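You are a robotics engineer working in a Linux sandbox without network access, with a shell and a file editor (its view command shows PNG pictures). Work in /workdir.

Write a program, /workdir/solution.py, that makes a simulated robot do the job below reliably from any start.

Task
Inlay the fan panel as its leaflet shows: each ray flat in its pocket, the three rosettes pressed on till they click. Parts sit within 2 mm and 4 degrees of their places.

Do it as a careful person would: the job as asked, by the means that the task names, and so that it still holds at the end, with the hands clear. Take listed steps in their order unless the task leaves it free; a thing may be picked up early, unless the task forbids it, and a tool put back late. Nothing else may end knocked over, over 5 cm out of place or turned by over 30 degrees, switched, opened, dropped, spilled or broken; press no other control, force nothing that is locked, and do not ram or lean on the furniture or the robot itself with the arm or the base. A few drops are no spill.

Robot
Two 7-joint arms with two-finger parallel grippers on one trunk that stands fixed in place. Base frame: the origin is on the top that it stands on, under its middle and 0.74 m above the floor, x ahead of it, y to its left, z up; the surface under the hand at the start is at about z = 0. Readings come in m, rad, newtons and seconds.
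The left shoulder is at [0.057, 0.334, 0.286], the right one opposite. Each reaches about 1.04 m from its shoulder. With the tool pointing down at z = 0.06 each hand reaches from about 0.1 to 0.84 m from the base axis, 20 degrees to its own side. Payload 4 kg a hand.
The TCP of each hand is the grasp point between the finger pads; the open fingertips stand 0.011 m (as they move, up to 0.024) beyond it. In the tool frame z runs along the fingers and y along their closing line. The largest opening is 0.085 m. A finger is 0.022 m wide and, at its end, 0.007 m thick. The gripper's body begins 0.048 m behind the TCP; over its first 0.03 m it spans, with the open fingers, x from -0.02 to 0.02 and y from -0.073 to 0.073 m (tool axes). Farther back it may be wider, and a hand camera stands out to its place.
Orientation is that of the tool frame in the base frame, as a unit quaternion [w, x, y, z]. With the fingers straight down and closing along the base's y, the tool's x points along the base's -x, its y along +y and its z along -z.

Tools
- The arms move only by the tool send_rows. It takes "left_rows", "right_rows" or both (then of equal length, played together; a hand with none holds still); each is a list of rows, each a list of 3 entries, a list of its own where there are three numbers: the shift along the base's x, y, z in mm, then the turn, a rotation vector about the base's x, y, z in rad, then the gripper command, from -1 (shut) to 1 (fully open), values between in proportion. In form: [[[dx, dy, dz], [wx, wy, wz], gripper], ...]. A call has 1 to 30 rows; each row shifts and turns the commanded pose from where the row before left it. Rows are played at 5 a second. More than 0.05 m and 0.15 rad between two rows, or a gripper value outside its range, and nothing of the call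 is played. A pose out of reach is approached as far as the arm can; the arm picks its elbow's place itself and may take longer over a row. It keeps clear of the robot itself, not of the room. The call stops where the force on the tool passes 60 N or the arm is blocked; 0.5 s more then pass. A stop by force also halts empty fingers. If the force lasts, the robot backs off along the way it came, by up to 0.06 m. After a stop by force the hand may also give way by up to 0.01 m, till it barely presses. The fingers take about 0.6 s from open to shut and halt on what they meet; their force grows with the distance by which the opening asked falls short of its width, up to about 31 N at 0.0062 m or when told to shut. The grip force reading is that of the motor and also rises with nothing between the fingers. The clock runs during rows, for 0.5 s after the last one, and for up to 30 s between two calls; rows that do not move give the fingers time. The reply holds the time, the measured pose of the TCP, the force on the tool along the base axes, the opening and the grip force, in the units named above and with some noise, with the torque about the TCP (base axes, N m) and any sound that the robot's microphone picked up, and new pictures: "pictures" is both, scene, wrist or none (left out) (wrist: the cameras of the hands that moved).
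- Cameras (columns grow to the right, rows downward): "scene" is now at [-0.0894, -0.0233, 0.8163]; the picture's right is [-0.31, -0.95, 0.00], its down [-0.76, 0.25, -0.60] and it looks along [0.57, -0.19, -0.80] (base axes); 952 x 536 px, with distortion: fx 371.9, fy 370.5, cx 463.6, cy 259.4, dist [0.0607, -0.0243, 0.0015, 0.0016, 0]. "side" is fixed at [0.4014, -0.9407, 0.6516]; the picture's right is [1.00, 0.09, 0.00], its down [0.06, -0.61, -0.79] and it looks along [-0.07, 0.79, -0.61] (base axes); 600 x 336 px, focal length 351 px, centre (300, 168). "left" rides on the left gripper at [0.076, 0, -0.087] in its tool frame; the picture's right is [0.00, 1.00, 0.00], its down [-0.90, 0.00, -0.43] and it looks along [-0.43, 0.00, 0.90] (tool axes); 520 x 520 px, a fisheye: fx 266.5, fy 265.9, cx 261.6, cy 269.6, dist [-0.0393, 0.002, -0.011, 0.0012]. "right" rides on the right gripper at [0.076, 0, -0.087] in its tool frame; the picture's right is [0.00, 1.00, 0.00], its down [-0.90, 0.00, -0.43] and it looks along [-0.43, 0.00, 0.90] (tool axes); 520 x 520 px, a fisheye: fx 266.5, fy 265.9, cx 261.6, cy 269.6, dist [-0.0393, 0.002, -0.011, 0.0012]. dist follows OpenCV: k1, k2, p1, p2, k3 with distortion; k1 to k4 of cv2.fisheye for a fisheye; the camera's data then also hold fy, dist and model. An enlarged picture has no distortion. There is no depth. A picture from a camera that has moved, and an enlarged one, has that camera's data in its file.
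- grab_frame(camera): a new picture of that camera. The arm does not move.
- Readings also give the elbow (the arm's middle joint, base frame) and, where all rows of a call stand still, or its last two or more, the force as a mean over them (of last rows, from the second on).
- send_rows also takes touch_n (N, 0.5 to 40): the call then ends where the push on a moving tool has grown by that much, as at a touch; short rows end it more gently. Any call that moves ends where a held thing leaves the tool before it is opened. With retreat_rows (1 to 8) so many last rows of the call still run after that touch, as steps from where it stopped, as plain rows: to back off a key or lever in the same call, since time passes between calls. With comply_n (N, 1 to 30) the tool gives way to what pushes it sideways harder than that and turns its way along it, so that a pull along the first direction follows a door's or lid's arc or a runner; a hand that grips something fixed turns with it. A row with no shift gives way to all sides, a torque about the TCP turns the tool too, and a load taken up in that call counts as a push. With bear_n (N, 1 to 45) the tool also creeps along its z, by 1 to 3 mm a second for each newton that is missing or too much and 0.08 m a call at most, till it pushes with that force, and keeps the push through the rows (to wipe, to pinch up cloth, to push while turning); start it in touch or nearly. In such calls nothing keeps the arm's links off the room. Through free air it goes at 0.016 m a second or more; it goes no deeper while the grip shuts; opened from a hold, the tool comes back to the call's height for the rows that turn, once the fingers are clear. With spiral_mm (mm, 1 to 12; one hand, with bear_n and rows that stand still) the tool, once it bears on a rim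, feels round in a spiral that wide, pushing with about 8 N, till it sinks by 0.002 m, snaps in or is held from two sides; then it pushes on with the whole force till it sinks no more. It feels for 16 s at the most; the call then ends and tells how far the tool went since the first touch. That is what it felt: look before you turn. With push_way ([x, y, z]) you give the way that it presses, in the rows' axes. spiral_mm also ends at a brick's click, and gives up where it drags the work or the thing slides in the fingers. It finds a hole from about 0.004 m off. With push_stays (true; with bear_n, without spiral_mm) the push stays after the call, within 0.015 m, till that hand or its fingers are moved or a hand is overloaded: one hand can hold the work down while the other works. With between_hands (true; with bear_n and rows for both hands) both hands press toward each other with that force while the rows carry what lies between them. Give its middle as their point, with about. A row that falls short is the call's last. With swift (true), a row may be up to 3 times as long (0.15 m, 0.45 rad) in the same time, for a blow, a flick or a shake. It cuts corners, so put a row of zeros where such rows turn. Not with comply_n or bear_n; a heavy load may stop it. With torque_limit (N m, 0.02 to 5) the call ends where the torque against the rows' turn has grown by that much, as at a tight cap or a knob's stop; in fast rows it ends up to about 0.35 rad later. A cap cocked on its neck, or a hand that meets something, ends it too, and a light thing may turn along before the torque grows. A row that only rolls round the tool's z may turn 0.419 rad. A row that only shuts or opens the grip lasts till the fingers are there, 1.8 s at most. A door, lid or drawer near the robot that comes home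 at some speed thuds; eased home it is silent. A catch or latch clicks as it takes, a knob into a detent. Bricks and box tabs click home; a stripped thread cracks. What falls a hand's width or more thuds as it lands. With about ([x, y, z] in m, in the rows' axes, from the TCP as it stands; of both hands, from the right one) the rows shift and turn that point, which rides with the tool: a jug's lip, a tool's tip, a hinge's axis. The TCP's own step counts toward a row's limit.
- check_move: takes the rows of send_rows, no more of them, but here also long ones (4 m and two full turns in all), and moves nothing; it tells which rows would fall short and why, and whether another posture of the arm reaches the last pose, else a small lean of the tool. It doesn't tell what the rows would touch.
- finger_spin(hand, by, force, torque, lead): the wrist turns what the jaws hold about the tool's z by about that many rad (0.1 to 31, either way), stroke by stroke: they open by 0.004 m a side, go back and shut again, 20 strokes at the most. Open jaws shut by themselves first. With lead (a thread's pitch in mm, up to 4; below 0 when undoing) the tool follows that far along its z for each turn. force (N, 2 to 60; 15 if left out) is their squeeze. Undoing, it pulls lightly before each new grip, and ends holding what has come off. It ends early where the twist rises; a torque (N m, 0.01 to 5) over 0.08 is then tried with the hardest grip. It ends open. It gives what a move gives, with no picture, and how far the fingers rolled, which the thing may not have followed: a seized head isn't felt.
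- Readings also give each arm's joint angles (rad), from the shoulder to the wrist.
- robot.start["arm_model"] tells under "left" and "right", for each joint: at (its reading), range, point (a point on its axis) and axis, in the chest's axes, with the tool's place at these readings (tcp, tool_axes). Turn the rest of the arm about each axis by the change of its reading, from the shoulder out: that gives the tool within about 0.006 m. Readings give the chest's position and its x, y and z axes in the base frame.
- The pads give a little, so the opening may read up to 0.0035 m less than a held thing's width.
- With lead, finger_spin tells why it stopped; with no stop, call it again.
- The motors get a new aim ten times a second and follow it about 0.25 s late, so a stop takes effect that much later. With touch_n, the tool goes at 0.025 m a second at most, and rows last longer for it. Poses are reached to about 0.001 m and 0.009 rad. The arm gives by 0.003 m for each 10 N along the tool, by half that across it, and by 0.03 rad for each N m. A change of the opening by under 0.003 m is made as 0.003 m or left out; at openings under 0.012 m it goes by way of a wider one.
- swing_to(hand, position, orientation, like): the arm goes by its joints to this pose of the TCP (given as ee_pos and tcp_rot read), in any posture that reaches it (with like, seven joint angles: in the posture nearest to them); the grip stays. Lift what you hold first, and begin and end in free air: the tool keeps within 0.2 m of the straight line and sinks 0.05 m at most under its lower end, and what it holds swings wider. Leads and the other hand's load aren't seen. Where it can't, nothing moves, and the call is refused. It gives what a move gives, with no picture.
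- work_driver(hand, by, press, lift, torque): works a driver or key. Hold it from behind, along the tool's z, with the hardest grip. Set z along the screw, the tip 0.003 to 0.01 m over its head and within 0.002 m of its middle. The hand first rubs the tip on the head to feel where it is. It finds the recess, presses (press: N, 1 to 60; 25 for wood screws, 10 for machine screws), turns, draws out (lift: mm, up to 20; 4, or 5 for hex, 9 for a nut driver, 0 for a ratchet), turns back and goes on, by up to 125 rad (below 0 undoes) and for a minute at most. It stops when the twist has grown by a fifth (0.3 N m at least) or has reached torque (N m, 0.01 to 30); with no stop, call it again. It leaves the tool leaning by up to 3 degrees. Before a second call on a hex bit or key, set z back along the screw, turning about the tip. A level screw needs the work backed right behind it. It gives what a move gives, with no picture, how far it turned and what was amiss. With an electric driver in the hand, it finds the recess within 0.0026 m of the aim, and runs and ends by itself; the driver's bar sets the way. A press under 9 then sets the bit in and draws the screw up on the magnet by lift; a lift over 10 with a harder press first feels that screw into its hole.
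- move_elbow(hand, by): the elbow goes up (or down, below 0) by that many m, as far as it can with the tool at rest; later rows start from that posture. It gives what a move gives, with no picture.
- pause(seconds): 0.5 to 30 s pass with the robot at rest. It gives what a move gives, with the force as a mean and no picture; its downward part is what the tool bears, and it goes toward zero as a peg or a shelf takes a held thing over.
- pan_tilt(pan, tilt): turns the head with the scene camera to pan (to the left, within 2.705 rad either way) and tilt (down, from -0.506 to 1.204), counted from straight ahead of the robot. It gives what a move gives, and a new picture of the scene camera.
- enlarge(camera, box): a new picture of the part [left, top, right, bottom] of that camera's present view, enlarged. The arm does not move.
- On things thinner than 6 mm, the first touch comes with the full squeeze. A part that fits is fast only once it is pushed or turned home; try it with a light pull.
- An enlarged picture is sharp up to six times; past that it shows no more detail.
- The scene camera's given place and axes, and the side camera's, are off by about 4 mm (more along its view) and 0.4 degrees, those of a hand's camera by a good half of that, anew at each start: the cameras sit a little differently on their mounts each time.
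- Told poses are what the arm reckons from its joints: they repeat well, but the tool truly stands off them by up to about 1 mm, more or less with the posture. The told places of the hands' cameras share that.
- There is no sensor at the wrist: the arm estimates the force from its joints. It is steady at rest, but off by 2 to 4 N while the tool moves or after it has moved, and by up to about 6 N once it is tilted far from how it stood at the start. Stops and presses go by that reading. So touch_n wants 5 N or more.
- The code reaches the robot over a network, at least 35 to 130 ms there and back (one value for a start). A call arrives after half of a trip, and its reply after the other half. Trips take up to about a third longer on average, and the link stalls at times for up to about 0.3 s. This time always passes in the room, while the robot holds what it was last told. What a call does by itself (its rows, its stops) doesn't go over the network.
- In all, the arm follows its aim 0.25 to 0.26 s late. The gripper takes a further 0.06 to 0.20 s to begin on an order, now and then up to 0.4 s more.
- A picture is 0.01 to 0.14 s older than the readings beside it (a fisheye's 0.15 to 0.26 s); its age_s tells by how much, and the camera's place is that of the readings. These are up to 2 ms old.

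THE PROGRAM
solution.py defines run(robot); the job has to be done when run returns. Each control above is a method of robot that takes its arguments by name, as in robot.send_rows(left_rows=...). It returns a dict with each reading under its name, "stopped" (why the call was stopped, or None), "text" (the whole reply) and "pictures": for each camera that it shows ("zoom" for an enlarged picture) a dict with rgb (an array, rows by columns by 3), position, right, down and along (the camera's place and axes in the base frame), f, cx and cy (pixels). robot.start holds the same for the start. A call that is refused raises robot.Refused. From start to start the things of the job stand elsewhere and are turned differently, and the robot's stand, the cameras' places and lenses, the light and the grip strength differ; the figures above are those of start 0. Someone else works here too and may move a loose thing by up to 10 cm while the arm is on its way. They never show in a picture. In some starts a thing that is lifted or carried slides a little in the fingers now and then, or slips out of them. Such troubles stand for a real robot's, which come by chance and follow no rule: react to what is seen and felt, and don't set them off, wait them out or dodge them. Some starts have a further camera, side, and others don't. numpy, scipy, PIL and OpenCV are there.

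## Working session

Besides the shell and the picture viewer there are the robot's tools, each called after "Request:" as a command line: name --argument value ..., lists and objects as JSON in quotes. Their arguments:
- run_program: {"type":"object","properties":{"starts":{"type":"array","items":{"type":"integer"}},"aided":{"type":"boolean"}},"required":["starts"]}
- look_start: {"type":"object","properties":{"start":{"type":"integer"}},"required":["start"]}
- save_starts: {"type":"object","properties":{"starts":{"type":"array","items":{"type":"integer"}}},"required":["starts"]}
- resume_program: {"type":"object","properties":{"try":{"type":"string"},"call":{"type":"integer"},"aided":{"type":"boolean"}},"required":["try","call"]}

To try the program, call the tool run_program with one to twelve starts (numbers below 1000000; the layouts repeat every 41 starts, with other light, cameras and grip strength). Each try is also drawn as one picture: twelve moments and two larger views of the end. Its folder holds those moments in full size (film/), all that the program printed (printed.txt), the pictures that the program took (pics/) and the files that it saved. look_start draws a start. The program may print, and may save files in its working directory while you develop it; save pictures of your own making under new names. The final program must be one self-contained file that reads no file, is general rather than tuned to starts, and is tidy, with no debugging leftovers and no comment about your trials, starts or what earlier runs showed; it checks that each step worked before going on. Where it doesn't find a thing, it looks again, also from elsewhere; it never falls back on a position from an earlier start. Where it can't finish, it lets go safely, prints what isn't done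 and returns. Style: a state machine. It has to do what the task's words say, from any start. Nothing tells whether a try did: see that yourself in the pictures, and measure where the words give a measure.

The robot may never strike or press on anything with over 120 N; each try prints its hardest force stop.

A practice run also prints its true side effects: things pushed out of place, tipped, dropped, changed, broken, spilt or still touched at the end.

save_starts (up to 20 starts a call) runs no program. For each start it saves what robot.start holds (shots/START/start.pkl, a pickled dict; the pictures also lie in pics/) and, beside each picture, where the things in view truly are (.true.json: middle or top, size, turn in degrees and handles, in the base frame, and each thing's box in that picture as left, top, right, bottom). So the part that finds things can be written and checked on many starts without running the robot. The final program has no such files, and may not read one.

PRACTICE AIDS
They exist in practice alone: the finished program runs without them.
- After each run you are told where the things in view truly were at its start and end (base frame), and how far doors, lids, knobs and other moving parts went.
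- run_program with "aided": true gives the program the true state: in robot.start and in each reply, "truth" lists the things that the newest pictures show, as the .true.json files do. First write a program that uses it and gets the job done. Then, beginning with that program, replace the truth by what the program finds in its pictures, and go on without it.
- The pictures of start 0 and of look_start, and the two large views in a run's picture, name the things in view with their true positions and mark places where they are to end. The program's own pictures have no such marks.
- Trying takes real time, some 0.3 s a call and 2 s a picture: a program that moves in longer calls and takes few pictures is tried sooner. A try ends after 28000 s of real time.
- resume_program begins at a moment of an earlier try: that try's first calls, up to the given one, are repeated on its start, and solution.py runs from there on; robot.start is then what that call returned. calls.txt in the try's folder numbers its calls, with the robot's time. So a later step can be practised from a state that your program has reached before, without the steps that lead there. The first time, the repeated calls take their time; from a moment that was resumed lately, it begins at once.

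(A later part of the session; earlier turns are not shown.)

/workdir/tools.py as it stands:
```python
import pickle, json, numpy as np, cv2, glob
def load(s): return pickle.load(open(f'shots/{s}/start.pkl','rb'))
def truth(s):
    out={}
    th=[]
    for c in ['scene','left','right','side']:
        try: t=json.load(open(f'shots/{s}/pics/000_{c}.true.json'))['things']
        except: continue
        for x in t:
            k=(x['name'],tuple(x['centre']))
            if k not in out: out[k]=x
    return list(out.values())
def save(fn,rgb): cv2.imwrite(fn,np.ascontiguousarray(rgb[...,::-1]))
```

View /workdir/tmp/m0.png

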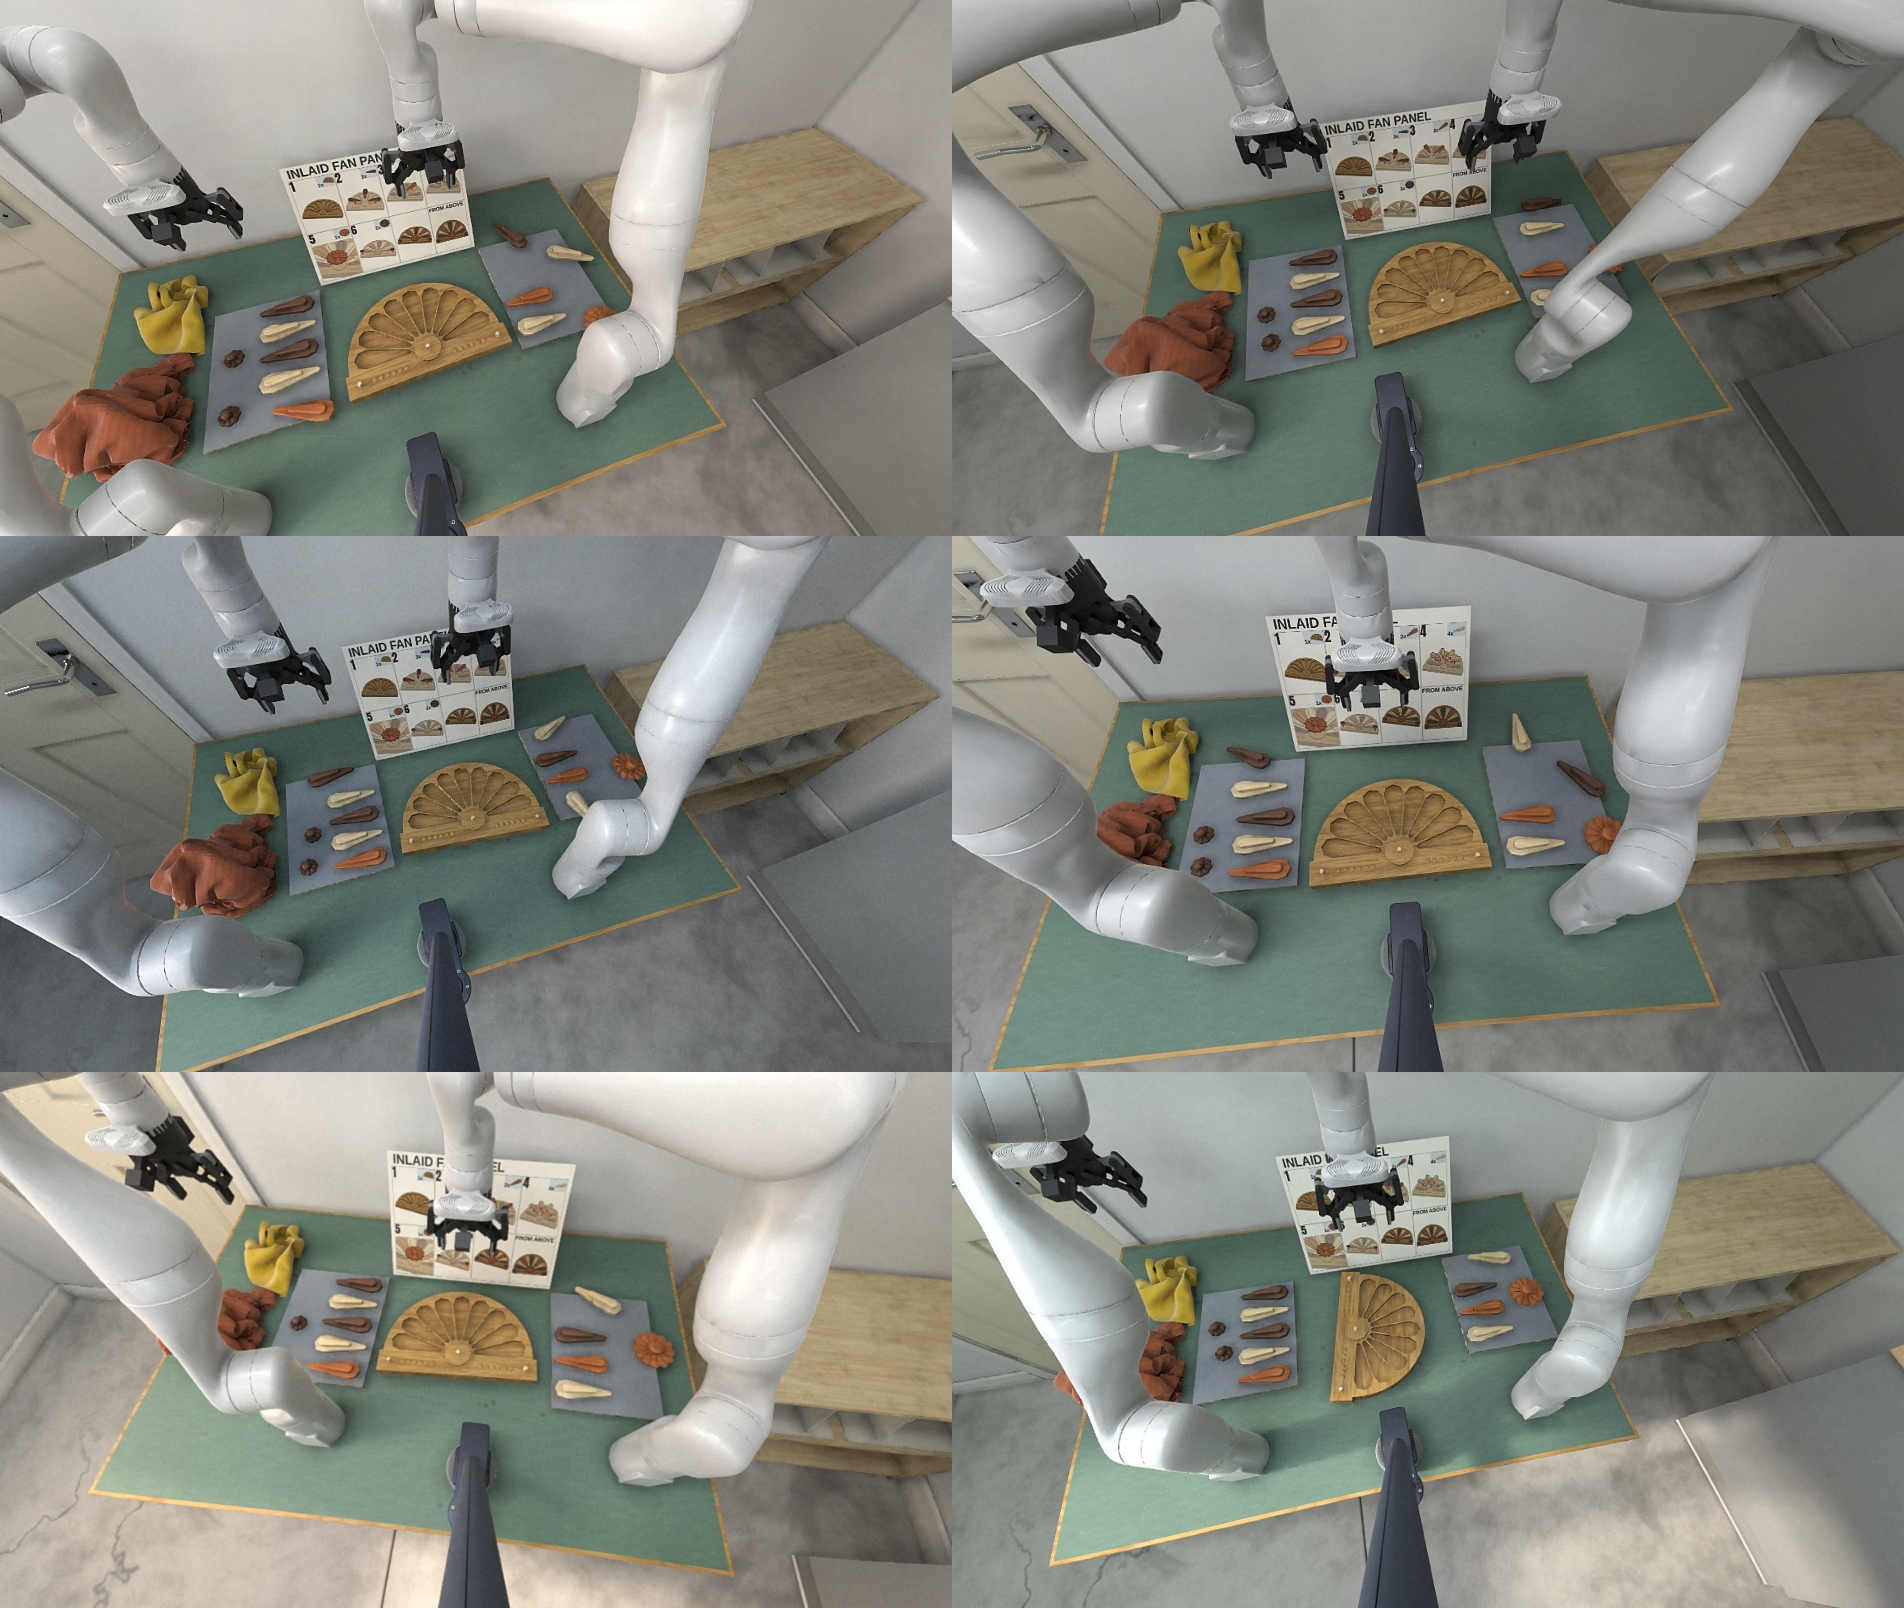

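View /workdir/tmp/m6.png

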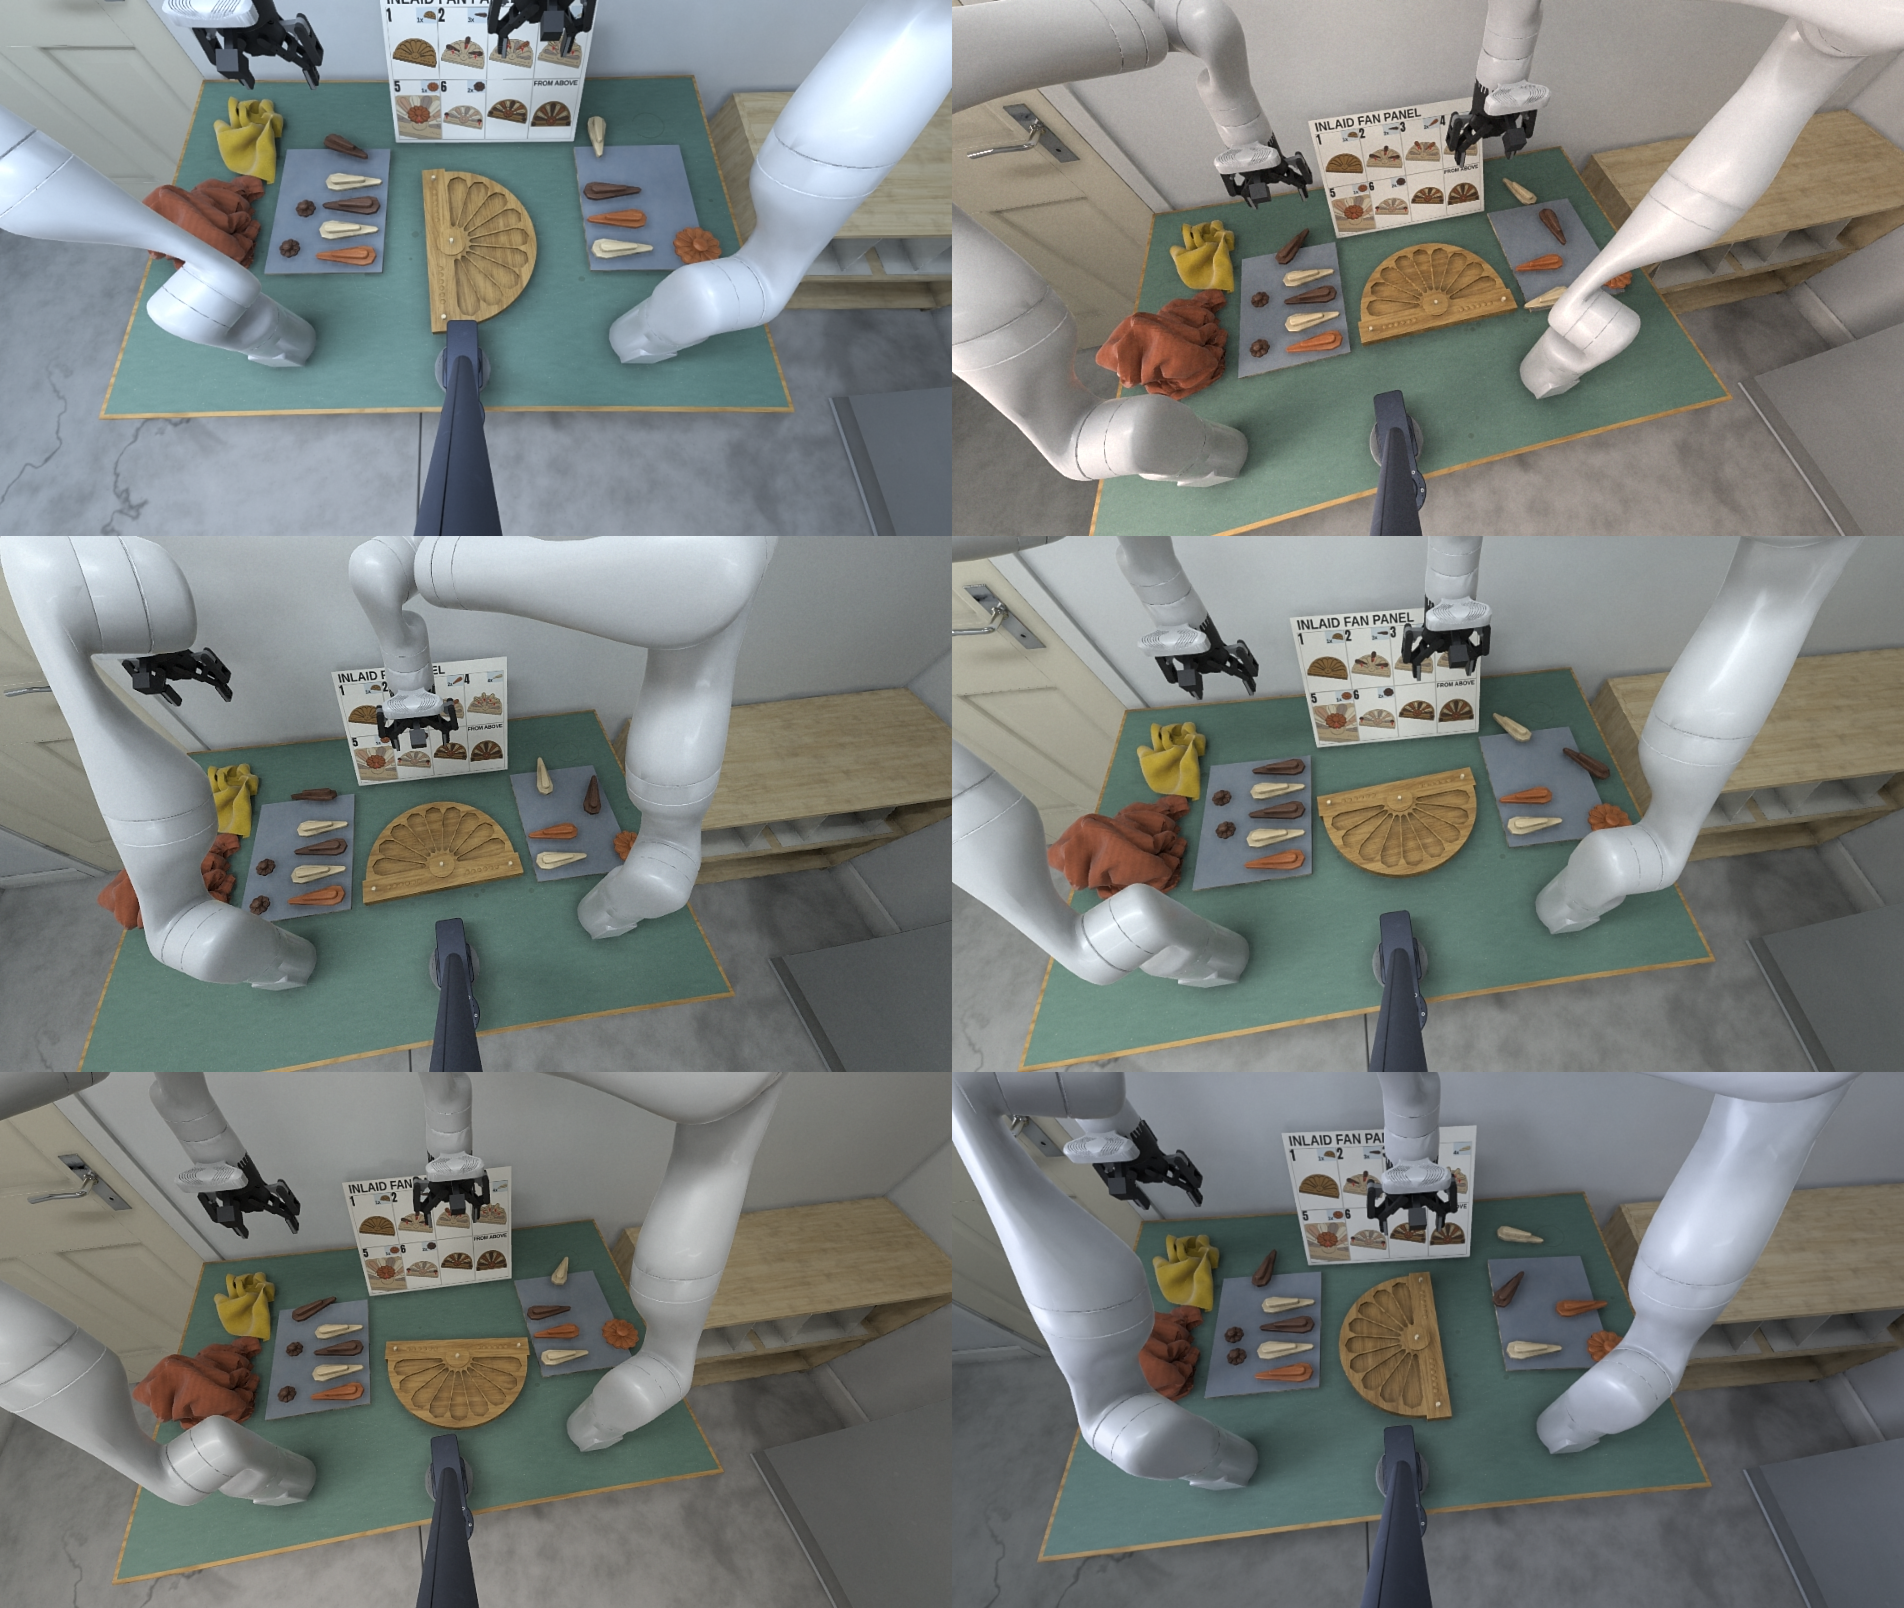

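```bash
cd /workdir; python3 -c "
from tools import *
for s in list(range(44))+[82,123]:
  t=truth(s)
  p=[x for x in t if x['name'].endswith('ray') or 'rosette' in x['name']]
  print(s,len(p),' '.join('%s(%d,%d,%d,%d%s)'%(x['name'][0]+x['name'].split()[1][1],x['centre'][0]*1000,x['centre'][1]*1000,x['centre'][2]*1000,x['yaw'],',T%d'%x['tilt'] if x['tilt'] else '') for x in sorted(p,key=lambda x:(x['centre'][1]<0,x['centre'][0]))))
" | head -30; python3 -c "
from tools import *
for s in list(range(41)):
  st=load(s); print(s, st['left_ee_pos'],st['right_ee_pos'],st['left_tcp_rot'],st['right_tcp_rot'],list(st['pictures']),st['chest position'])
" | head -14
cat > solution.py <<'E'
import numpy as np, pickle
def run(robot):
    s=robot.start
    n=0
    def rows(d,n,w=(0,0,0),g=1): return [[[float(x)*1000/n for x in d],[float(x)/n for x in w],g]]*n
    r=robot.send_rows(right_rows=rows([-0.1,-0.25,0.0],10),pictures='scene')
    print(r['text'])
    r=robot.enlarge(camera='scene',box=[270,140,490,295])
    print({k:v for k,v in r['pictures']['zoom'].items() if k!='rgb'},r['pictures']['zoom']['rgb'].shape)
    r=robot.enlarge(camera='scene',box=[300,210,400,285])
    r=robot.enlarge(camera='scene',box=[390,195,480,265])
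    r=robot.enlarge(camera='scene',box=[290,165,390,235])
    r=robot.enlarge(camera='scene',box=[375,150,475,215])
    r=robot.enlarge(camera='scene',box=[335,270,525,410])
    r=robot.enlarge(camera='scene',box=[200,280,340,450])
    r=robot.send_rows(left_rows=rows([-0.1,-0.02,-0.2],10),pictures='wrist')
    r=robot.enlarge(camera='left',box=[130,100,390,360])
    print({k:v for k,v in r['pictures']['zoom'].items() if k!='rgb'},r['pictures']['zoom']['rgb'].shape)
    r=robot.enlarge(camera='side',box=[190,190,400,310])
    r=robot.send_rows(right_rows=rows([0.0,0.32,-0.15],10),pictures='wrist')
    r=robot.enlarge(camera='right',box=[100,50,420,370])
    print(r['text'])
E
```

```text
0 12 ca(216,217,21,-108) so(255,360,20,-90) la(295,240,21,90) wa(355,240,21,-90) so(381,357,20,141) la(415,240,21,90) wa(475,240,21,-90) lo(201,-472,20,111) la(245,-333,21,90) ca(315,-333,21,-90) la(408,-493,21,58) wa(528,-365,18,-157,T7)
1 13 ca(185,140,21,-90) so(223,250,20,134) la(245,140,21,90) so(295,260,20,-90) wa(305,140,21,-90) la(365,140,21,90) wa(425,140,21,-90) la(195,-433,21,90) ca(265,-433,21,-90) lo(270,-609,20,-94,T11) ro(305,-485,5,-90) la(394,-482,21,85) wa(480,-519,15,91,T16)
2 12 ca(235,140,21,-90) so(255,260,20,-90) la(295,140,21,90) so(336,245,20,163) wa(355,140,21,-90) la(415,140,21,90) wa(500,185,21,96) la(208,-430,21,12) lo(301,-614,19,-145,T10) ca(315,-433,21,-90) wa(385,-433,21,90) la(489,-461,21,116)
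3 12 ca(185,290,21,-90) so(205,410,20,-90) la(245,290,21,90) so(277,418,20,35) wa(305,290,21,-90) la(381,311,21,91) wa(476,350,18,-119,T11) la(195,-283,21,90) lo(205,-438,20,-20) ca(265,-283,21,-90) wa(351,-423,21,-139) la(495,-311,17,178,T5)
4 12 so(182,447,20,-162) ca(185,340,21,-90) la(245,340,21,90) so(295,460,20,-90) wa(305,340,21,-90) la(365,340,21,90) wa(425,340,21,-90) la(195,-233,21,90) ca(265,-233,21,-90) lo(319,-402,20,-93) wa(335,-233,21,90) la(447,-280,21,-118)
5 12 ca(235,290,21,-90) la(295,290,21,90) so(318,390,20,-93) wa(355,290,21,-90) so(392,411,20,-173) la(415,290,21,90) wa(475,290,21,-90) la(245,-283,21,90) ca(315,-283,21,-90) lo(348,-418,20,-19) wa(385,-283,21,90) la(479,-351,21,-104)
6 12 ca(235,240,21,-90) so(255,360,20,-90) la(295,240,21,90) so(350,340,20,96) wa(355,240,21,-90) la(415,240,21,90) wa(511,266,21,58,T13) la(245,-333,21,90) lo(248,-487,20,-135) ca(315,-333,21,-90) wa(385,-333,21,90) la(536,-321,18,-5,T6)
7 12 ca(235,140,21,-90) so(255,260,20,-90) la(295,140,21,90) wa(355,140,21,-90) so(378,259,20,145) la(415,140,21,90) wa(518,171,21,139) la(218,-413,21,-84) lo(254,-598,20,-85) ca(315,-433,21,-90) wa(420,-521,21,2) la(571,-482,12,-155)
8 12 ca(185,290,21,-90) so(189,414,20,44) la(245,290,21,90) so(278,416,20,-180) wa(305,290,21,-90) la(365,290,21,90) wa(469,322,17,-98,T27) la(195,-283,21,90) lo(200,-464,19,61,T10) ca(265,-283,21,-90) wa(361,-419,21,158) la(440,-304,21,174)
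9 12 ca(235,240,21,-90) la(295,240,21,90) so(327,351,20,94) wa(355,240,21,-90) so(412,368,20,5) la(415,240,21,90) wa(475,240,21,-90) lo(229,-501,20,-133) la(245,-333,21,90) ca(315,-333,21,-90) wa(390,-506,20,-133,T10) la(529,-354,18,-148,T7)
10 12 ca(235,240,21,-90) so(255,360,20,-90) la(295,240,21,90) wa(355,240,21,-90) so(377,353,20,63) la(415,240,21,90) wa(499,309,21,114) la(245,-333,21,90) lo(287,-499,20,117) ca(315,-333,21,-90) wa(385,-333,21,90) la(522,-413,19,147,T8)
11 12 ca(235,240,21,-90) so(289,348,20,175) la(295,240,21,90) so(345,360,20,-90) wa(355,240,21,-90) la(415,240,21,90) wa(533,301,18,166,T6) lo(226,-486,20,-122) la(239,-319,21,87) ca(340,-459,21,92) wa(409,-301,21,137) la(577,-366,12,67)
12 12 ca(227,245,21,80) so(237,358,20,52) la(295,240,21,90) wa(355,240,21,-90) so(355,348,20,-59) la(415,240,21,90) wa(475,240,21,-90) la(245,-333,21,90) ca(315,-333,21,-90) lo(335,-462,20,-3) wa(385,-333,21,90) la(496,-354,21,-2)
13 12 ca(235,190,21,-90) la(295,190,21,90) so(300,310,20,179) wa(355,190,21,-90) so(409,301,20,141) la(415,190,21,90) wa(475,190,21,-90) la(245,-383,21,90) lo(270,-540,20,-173) ca(315,-383,21,-90) la(406,-525,21,-175) wa(421,-362,21,144)
14 12 ca(235,190,21,-90) so(255,310,20,-90) la(295,190,21,90) wa(355,190,21,-90) so(366,293,20,-25) la(415,190,21,90) wa(510,226,21,-110) la(245,-383,21,90) lo(250,-531,20,56) ca(315,-383,21,-90) wa(415,-340,21,-4) la(499,-466,21,135)
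15 12 ca(233,291,21,-89) so(252,411,20,-89) la(293,291,21,91) so(318,403,20,-140) la(413,292,21,91) wa(439,401,21,177) wa(473,293,21,-89) la(245,-283,21,90) ca(315,-283,21,-90) lo(364,-447,20,7) wa(500,-381,21,45) la(506,-275,21,-172)
16 13 ca(235,140,21,-90) so(255,260,20,-90) la(295,140,21,90) so(345,260,20,-90) wa(355,140,21,-90) la(415,140,21,90) wa(475,140,21,-90) la(212,-407,21,46) lo(247,-611,20,170,T10) ca(315,-433,21,-90) ro(355,-485,5,-90) wa(385,-433,21,90) la(516,-493,21,178)
17 13 ca(235,240,21,-90) la(295,240,21,90) so(323,359,20,82) wa(355,240,21,-90) la(415,240,21,90) so(423,361,20,100) wa(526,238,19,-152,T7) lo(211,-514,19,102,T10) la(245,-333,21,90) ca(315,-333,21,-90) ro(355,-385,5,-90) wa(385,-333,21,90) la(532,-369,16,-106,T20)
18 12 ca(235,290,21,-90) so(255,410,20,-90) la(295,290,21,90) so(345,410,20,-90) wa(355,290,21,-90) la(415,290,21,90) wa(475,290,21,-90) lo(208,-431,20,160) la(245,-283,21,90) ca(315,-283,21,-90) wa(382,-413,21,96) la(497,-313,21,-95)
19 12 ca(235,190,21,-90) so(255,310,20,-90) la(295,190,21,90) so(340,292,20,15) wa(355,190,21,-90) la(415,190,21,90) wa(475,190,21,-90) lo(196,-547,20,70,T11) la(245,-383,21,90) ca(315,-383,21,-90) wa(405,-521,21,-159) la(560,-377,16,-145,T5)
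20 12 ca(185,290,21,-90) so(205,410,20,-90) la(245,290,21,90) wa(305,290,21,-90) so(316,410,20,34) la(365,290,21,90) wa(425,290,21,-90) lo(191,-420,20,-78) la(195,-283,21,90) ca(265,-283,21,-90) la(334,-383,21,-83) wa(556,-283,12,75)
21 12 ca(235,190,21,-90) so(261,295,20,115) la(295,190,21,90) wa(355,190,21,-90) so(412,314,20,-178) la(415,190,21,90) wa(503,227,21,-64) la(245,-383,21,90) lo(256,-546,20,-79) ca(315,-383,21,-90) wa(385,-383,21,90) la(487,-471,21,-134)
22 13 ca(235,240,21,-90) so(255,360,20,-90) la(295,240,21,90) so(345,360,20,-90) wa(355,240,21,-90) la(415,240,21,90) wa(528,245,19,178,T7) la(245,-333,21,90) ca(315,-333,21,-90) lo(332,-496,20,100) ro(355,-385,5,-90) wa(445,-314,21,53) la(481,-455,21,170)
23 12 ca(235,240,21,-90) la(295,240,21,90) so(331,352,20,-102) wa(355,240,21,-90) so(401,347,20,-98) la(415,240,21,90) wa(475,240,21,-90) la(225,-313,21,66) ca(315,-333,21,-90) lo(364,-494,20,101) wa(429,-359,21,80) la(521,-381,17,-92,T19)
24 12 ca(235,190,21,-90) so(255,310,20,-90) la(295,190,21,90) wa(355,190,21,-90) la(415,190,21,90) so(429,315,20,105) wa(526,215,19,169,T7) la(213,-362,21,36) lo(225,-560,20,15,T10) ca(315,-383,21,-90) wa(385,-383,21,90) la(530,-444,18,-158,T7)
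25 13 ca(235,240,21,-90) so(247,353,20,80) la(295,240,21,90) wa(355,240,21,-90) la(415,240,21,90) so(433,344,20,-31) wa(475,240,21,-90) la(245,-333,21,90) ca(315,-333,21,-90) lo(344,-487,20,-158) ro(355,-385,5,-90) wa(393,-318,21,111) la(497,-413,21,70)
26 12 ca(235,290,21,-90) so(251,406,20,131) la(295,290,21,90) wa(355,290,21,-90) la(415,290,21,90) so(421,418,20,-37) wa(516,317,21,-171) lo(195,-455,19,142,T10) la(245,-283,21,90) ca(315,-283,21,-90) wa(441,-303,21,81) la(523,-340,16,99,T22)
27 13 ca(235,340,21,-90) la(295,340,21,90) so(303,452,20,-35) wa(355,340,21,-90) la(415,340,21,90) so(415,449,20,128) wa(475,340,21,-90) la(241,-241,21,87) lo(270,-362,20,-93) ca(311,-244,21,-93) ro(349,-298,5,-93) wa(381,-248,21,87) la(512,-270,21,-153)
28 12 ca(235,240,21,-90) la(295,240,21,90) so(328,360,20,159) wa(355,240,21,-90) la(415,240,21,90) so(426,365,20,108) wa(521,241,17,99,T25) la(245,-333,21,90) lo(259,-494,20,40) ca(315,-333,21,-90) wa(412,-363,21,66) la(538,-382,17,-60,T5)
29 12 ca(235,240,21,-90) so(255,360,20,-90) la(295,240,21,90) wa(355,240,21,-90) so(408,347,20,18) la(415,240,21,90) wa(513,237,20,53,T11) lo(242,-485,20,70) la(245,-333,21,90) ca(315,-333,21,-90) wa(385,-333,21,90) la(518,-372,21,-150)
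0 [0.4703, 0.2723, 0.2975] [0.4424, -0.1253, 0.3339] [0.0, 0.0, 1.0, 0.0] [0.0, 0.0, 1.0, 0.0] ['scene', 'right', 'left', 'side'] [0.0, 0.0001, 0.2858]
1 [0.4469, 0.1062, 0.3107] [0.3698, -0.2732, 0.328] [0.0, 0.001, 1.0, 0.0] [0.0, 0.0, 1.0, 0.0] ['scene', 'right', 'left', 'side'] [-0.0, -0.0001, 0.2859]
2 [0.4363, 0.146, 0.3384] [0.422, -0.1824, 0.3397] [-0.001, -0.002, 1.0, 0.0] [0.001, 0.0, 1.0, 0.001] ['scene', 'right', 'left', 'side'] [-0.0, -0.0, 0.286]
3 [0.4351, 0.4078, 0.3531] [0.375, 0.0255, 0.2857] [0.001, 0.001, 1.0, 0.001] [0.0, 0.0, 1.0, 0.0] ['scene', 'right', 'left', 'side'] [-0.0001, -0.0002, 0.2858]
4 [0.4037, 0.5595, 0.3001] [0.3724, 0.0515, 0.2655] [0.0, 0.0, 1.0, 0.0] [0.0, 0.0, 1.0, 0.0] ['scene', 'right', 'left', 'side'] [-0.0001, 0.0001, 0.2859]
5 [0.5245, 0.4533, 0.3122] [0.376, -0.0122, 0.3311] [0.0, 0.0, 1.0, 0.0] [0.0, 0.0, 1.0, 0.0] ['scene', 'right', 'left', 'side'] [0.0, 0.0001, 0.2858]
6 [0.3784, 0.2615, 0.3395] [0.4453, -0.1146, 0.333] [0.0, 0.0, 1.0, 0.001] [0.0, -0.001, 1.0, 0.0] ['scene', 'right', 'left', 'side'] [0.0, 0.0001, 0.2859]
7 [0.4408, 0.1329, 0.2717] [0.3819, -0.2569, 0.3499] [0.0, 0.001, 1.0, 0.001] [0.001, 0.0, 1.0, 0.0] ['scene', 'right', 'left', 'side'] [0.0, 0.0001, 0.2859]
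8 [0.5097, 0.4214, 0.3301] [0.3758, 0.0115, 0.285] [0.001, -0.001, 1.0, 0.0] [0.0, 0.0, 1.0, 0.0] ['scene', 'right', 'left', 'side'] [0.0001, 0.0, 0.2859]
9 [0.4773, 0.2607, 0.2767] [0.4382, -0.1394, 0.3102] [0.001, -0.001, 1.0, 0.0] [0.0, 0.0, 1.0, -0.001] ['scene', 'right', 'left', 'side'] [0.0001, -0.0, 0.2857]
10 [0.4674, 0.2772, 0.3264] [0.4528, -0.079, 0.3189] [0.0, 0.0, 1.0, 0.0] [0.0, 0.0, 1.0, 0.0] ['scene', 'right', 'left', 'side'] [-0.0, -0.0, 0.2861]
11 [0.4902, 0.3805, 0.2775] [0.3717, -0.0544, 0.2985] [0.0, 0.0, 1.0, 0.0] [0.001, -0.002, 1.0, -0.001] ['scene', 'right', 'left', 'side'] [0.0001, 0.0001, 0.2857]
12 [0.4513, 0.3047, 0.299] [0.3731, -0.0508, 0.3067] [0.001, -0.002, 1.0, 0.0] [0.0, 0.0, 1.0, 0.0] ['scene', 'right', 'left', 'side'] [-0.0, -0.0001, 0.2857]
13 [0.4433, 0.123, 0.2821] [0.4305, -0.162, 0.3463] [0.001, 0.0, 1.0, -0.001] [0.0, 0.001, 1.0, -0.001] ['scene', 'right', 'left', 'side'] [0.0002, 0.0001, 0.2858]Exception ignored on flushing sys.stdout:
BrokenPipeError: [Errno 32] Broken pipe
```

Request:
run_program --starts '[0]' --aided true

```text
start 0: the program ran to its end; ended at 11 s after 13 calls; force stops 0; side effects: none; picture: runs/004_start0/film.png
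truly, at the start (base frame, m): fan panel middle [0.322, -0.054, 0.021], turned -87.0 degrees; walnut ray middle [0.355, 0.24, 0.021], turned -90.0 degrees; lime ray middle [0.245, -0.333, 0.021], turned 90.0 degrees; cherry ray middle [0.216, 0.217, 0.021], turned -108.0 degrees; lime ray middle [0.415, 0.24, 0.021], turned 90.0 degrees; walnut ray middle [0.528, -0.365, 0.018], turned -157.0 degrees; lime ray middle [0.408, -0.493, 0.021], turned 58.0 degrees; cherry ray middle [0.315, -0.333, 0.021], turned -90.0 degrees; lime ray middle [0.295, 0.24, 0.021], turned 90.0 degrees; walnut ray middle [0.475, 0.24, 0.021], turned -90.0 degrees; large rosette middle [0.201, -0.472, 0.02], turned 111.0 degrees; small rosette middle [0.255, 0.36, 0.02], turned -90.0 degrees; small rosette middle [0.381, 0.357, 0.02], turned 141.0 degrees; fan panel leaflet middle [0.62, -0.05, 0.133], turned -90.0 degrees; ray board middle [0.355, 0.285, 0.005], turned -90.0 degrees; duster middle [0.557, 0.492, 0.018], its own corners [[0.616, 0.549, 0.003], [0.659, 0.472, 0.007], [0.42, 0.44, 0.001], [0.588, 0.565, 0.009]], 31% lying open
truly, at the end (base frame, m): fan panel middle [0.322, -0.054, 0.021], turned -87.0 degrees; walnut ray middle [0.355, 0.24, 0.021], turned -90.0 degrees; lime ray middle [0.245, -0.333, 0.021], turned 90.0 degrees; cherry ray middle [0.216, 0.217, 0.021], turned -108.0 degrees; lime ray middle [0.415, 0.24, 0.021], turned 90.0 degrees; walnut ray middle [0.528, -0.365, 0.018], turned -157.0 degrees; lime ray middle [0.408, -0.493, 0.021], turned 58.0 degrees; cherry ray middle [0.315, -0.333, 0.021], turned -90.0 degrees; lime ray middle [0.295, 0.24, 0.021], turned 90.0 degrees; walnut ray middle [0.475, 0.24, 0.021], turned -90.0 degrees; large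 rosette middle [0.201, -0.472, 0.02], turned 111.0 degrees; small rosette middle [0.255, 0.36, 0.02], turned -90.0 degrees; small rosette middle [0.381, 0.357, 0.02], turned 141.0 degrees; ray board middle [0.355, 0.285, 0.005], turned -90.0 degrees; fan panel leaflet middle [0.62, -0.05, 0.133], turned -90.0 degrees; orange t-shirt middle [0.291, 0.527, 0.043], its own corners (two of the hem, then the upper outer ends) [[0.3, 0.433, 0.004], [0.274, 0.537, 0.002], [0.419, 0.447, 0.011], [0.225, 0.462, 0.001]], the middle of its top edge [0.324, 0.637, 0.004], 12% lying open
t: 4.0
left_ee_pos: [0.4703, 0.2724, 0.2974]
left_tcp_rot: [0.0, 0.0, 1.0, 0.0]
left_wrist_force: [0.3, -0.2, 0.2]
left_wrist_torque: [0.0, 0.04, 0.02]
left_grip_width: 0.0853
left_gripper_force: 0.0
left_joint angles: [-0.6, 0.489, -1.138, 1.55, 0.447, 1.391, 2.567]
left_elbow: [0.213, 0.446, 0.6598]
right_ee_pos: [0.3424, -0.3754, 0.3341]
right_tcp_rot: [0.002, 0.0, 1.0, 0.002]
right_wrist_force: [1.0, 0.7, 0.7]
right_wrist_torque: [-0.04, 0.06, 0.03]
right_grip_width: 0.0853
right_gripper_force: 0.1
right_joint angles: [-1.658, 0.283, -1.787, 1.798, 0.276, 1.408, 2.958]
right_elbow: [0.0371, -0.4399, 0.6921]
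right joints allow a turn about the tool's z of: [6.283, -1.047]
chest position: [0.0, 0.0001, 0.2858]
chest axes: [[1.0, 0.0, 0.0], [0.0, 1.0, 0.0], [0.0, 0.0, 1.0]]
head pan, tilt: [-0.319, 0.934]
{'position': array([-0.0894, -0.0233,  0.8163]), 'right': array([-0.3136, -0.9496,  0.    ]), 'down': array([-0.763 ,  0.252 , -0.5952]), 'along': array([ 0.5652, -0.1867, -0.8036]), 'f': 1287.9, 'cx': 761.6, 'cy': 412.9, 'age_s': 0.016} (537, 952, 3)
{'position': array([0.2933, 0.2519, 0.1844]), 'right': array([ 8.0e-04,  1.0e+00, -1.4e-03]), 'down': array([ 9.028e-01, -2.000e-04,  4.301e-01]), 'along': array([ 0.4301, -0.0016, -0.9028]), 'f': 393.6, 'cx': 264.0, 'cy': 352.6, 'age_s': 0.182} (520, 520, 3)
0.88 times; it has an f, cx and cy of its own
```

```bash
cd /workdir; ls -R runs/004_start0; cat runs/004_start0/calls.txt; tail -30 runs/004_start0/printed.txt; cat runs/004_start0/pics/*zoom*.json | head -c 1500
```

```text
runs/004_start0:
calls.txt
film
film.png
pics
printed.txt
solution.py

runs/004_start0/film:
00_0s.png
01_0s.png
02_4s.png
03_4s.png
04_4s.png
05_4s.png
06_11s.png
07_11s.png
08_11s.png
09_11s.png
10_11s.png
11_11s.png

runs/004_start0/pics:
000_left.json
000_left.png
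000_right.json
000_right.png
000_scene.json
000_scene.png
000_side.json
000_side.png
001_scene.json
001_scene.png
002_zoom.json
002_zoom.png
003_zoom.json
003_zoom.png
004_zoom.json
004_zoom.png
005_zoom.json
005_zoom.png
006_zoom.json
006_zoom.png
007_zoom.json
007_zoom.png
008_zoom.json
008_zoom.png
009_left.json
009_left.png
010_zoom.json
010_zoom.png
011_zoom.json
011_zoom.png
012_right.json
012_right.png
014_zoom.json
014_zoom.png
1 4.0 s send_rows
2 4.1 s enlarge
3 4.2 s enlarge
4 4.3 s enlarge
5 4.5 s enlarge
6 4.6 s enlarge
7 4.7 s enlarge
8 4.8 s enlarge
9 7.4 s send_rows
10 7.5 s enlarge
11 7.6 s enlarge
12 11.0 s send_rows
13 11.0 s enlarge
t: 4.0
left_ee_pos: [0.4703, 0.2724, 0.2974]
left_tcp_rot: [0.0, 0.0, 1.0, 0.0]
left_wrist_force: [0.3, -0.2, 0.2]
left_wrist_torque: [0.0, 0.04, 0.02]
left_grip_width: 0.0853
left_gripper_force: 0.0
left_joint angles: [-0.6, 0.489, -1.138, 1.55, 0.447, 1.391, 2.567]
left_elbow: [0.213, 0.446, 0.6598]
right_ee_pos: [0.3424, -0.3754, 0.3341]
right_tcp_rot: [0.002, 0.0, 1.0, 0.002]
right_wrist_force: [1.0, 0.7, 0.7]
right_wrist_torque: [-0.04, 0.06, 0.03]
right_grip_width: 0.0853
right_gripper_force: 0.1
right_joint angles: [-1.658, 0.283, -1.787, 1.798, 0.276, 1.408, 2.958]
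right_elbow: [0.0371, -0.4399, 0.6921]
right joints allow a turn about the tool's z of: [6.283, -1.047]
chest position: [0.0, 0.0001, 0.2858]
chest axes: [[1.0, 0.0, 0.0], [0.0, 1.0, 0.0], [0.0, 0.0, 1.0]]
head pan, tilt: [-0.319, 0.934]
{'position': array([-0.0894, -0.0233,  0.8163]), 'right': array([-0.3136, -0.9496,  0.    ]), 'down': array([-0.763 ,  0.252 , -0.5952]), 'along': array([ 0.5652, -0.1867, -0.8036]), 'f': 1287.9, 'cx': 761.6, 'cy': 412.9, 'age_s': 0.016} (537, 952, 3)
{'position': array([0.2933, 0.2519, 0.1844]), 'right': array([ 8.0e-04,  1.0e+00, -1.4e-03]), 'down': array([ 9.028e-01, -2.000e-04,  4.301e-01]), 'along': array([ 0.4301, -0.0016, -0.9028]), 'f': 393.6, 'cx': 264.0, 'cy': 352.6, 'age_s': 0.182} (520, 520, 3)
0.88 times; it has an f, cx and cy of its own
{"position": [-0.0894, -0.0233, 0.8163], "right": [-0.3136, -0.9496, 0.0], "down": [-0.763, 0.252, -0.5952], "along": [0.5652, -0.1867, -0.8036], "f": 1287.9, "cx": 761.6, "cy": 412.9, "age_s": 0.016}{"position": [-0.0894, -0.0234, 0.8163], "right": [-0.3136, -0.9496, 0.0], "down": [-0.763, 0.252, -0.5952], "along": [0.5652, -0.1866, -0.8036], "f": 2656.1, "cx": 1282.1, "cy": 353.6, "age_s": 0.035}{"position": [-0.0894, -0.0234, 0.8163], "right": [-0.3136, -0.9496, 0.0], "down": [-0.763, 0.252, -0.5952], "along": [0.5652, -0.1866, -0.8036], "f": 2842.6, "cx": 694.3, "cy": 493.4, "age_s": 0.035}{"position": [-0.0894, -0.0233, 0.8163], "right": [-0.3136, -0.9496, 0.0], "down": [-0.763, 0.252, -0.5952], "along": [0.5652, -0.1866, -0.8036], "f": 2852.4, "cx": 1416.6, "cy": 723.7, "age_s": 0.034}{"position": [-0.0894, -0.0233, 0.8163], "right": [-0.3135, -0.9496, 0.0], "down": [-0.763, 0.252, -0.5952], "along": [0.5652, -0.1866, -0.8036], "f": 3072.4, "cx": 794.0, "cy": 903.7, "age_s": 0.044}{"position":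 [-0.0894, -0.0233, 0.8163], "right": [-0.3135, -0.9496, 0.0], "down": [-0.763, 0.252, -0.5952], "along": [0.5652, -0.1866, -0.8036], "f": 1436.1, "cx": 604.6, "cy": -40.7, "age_s": 0.043}{"position": [-0.0894, -0.0233, 0.8163], "right": [-0.3135, -0.9496, 0.0], "down": [-0.763, 0.252, -0.5952], "along": [0.5652, -0.1866, -0.8036], "f": 1191.0, "cx": 1084.2, "cy": -64.0, "age_s": 0.029}{"position": [0.2933, 0.2519, 0.1844], "right": [0.0008, 1.0, -0.0014], "down": [0.9028, -0.0002,
```

View /workdir/runs/004_start0/film.png

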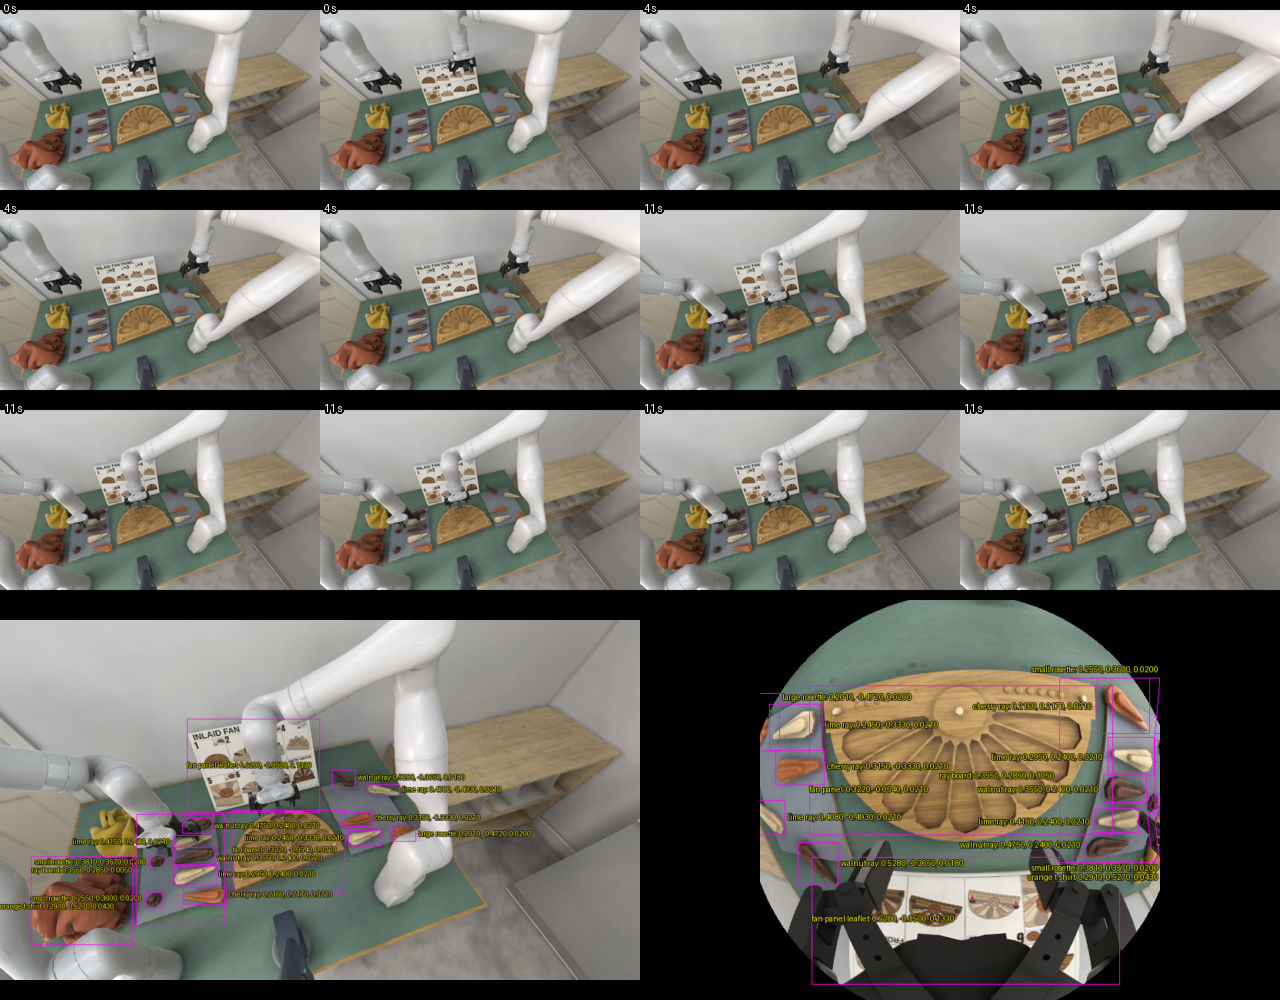

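View /workdir/runs/004_start0/pics/002_zoom.png

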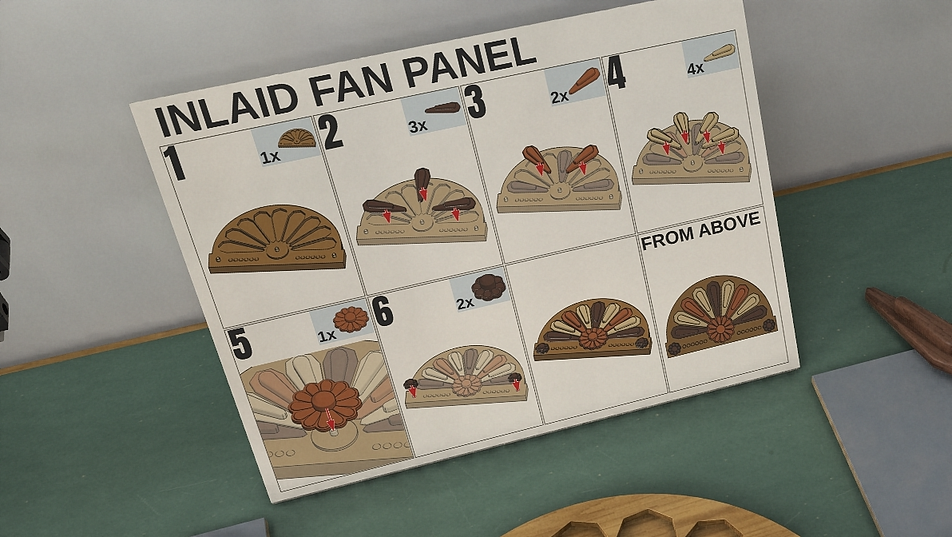

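```bash
cd /workdir; python3 -c "
import cv2,numpy as np
d='runs/004_start0/pics/'
im=[cv2.resize(cv2.imread(d+'%03d_zoom.png'%i),(952,537)) for i in (5,6,3,4)]
cv2.imwrite('tmp/a.png',np.vstack([np.hstack(im[:2]),np.hstack(im[2:])]))
im=[cv2.imread(d+'%03d_zoom.png'%i) for i in (7,8,10,11,14)]
print([i.shape for i in im])
"
```

```text
[(537, 952, 3), (537, 952, 3), (520, 520, 3), (336, 600, 3), (520, 520, 3)]
```

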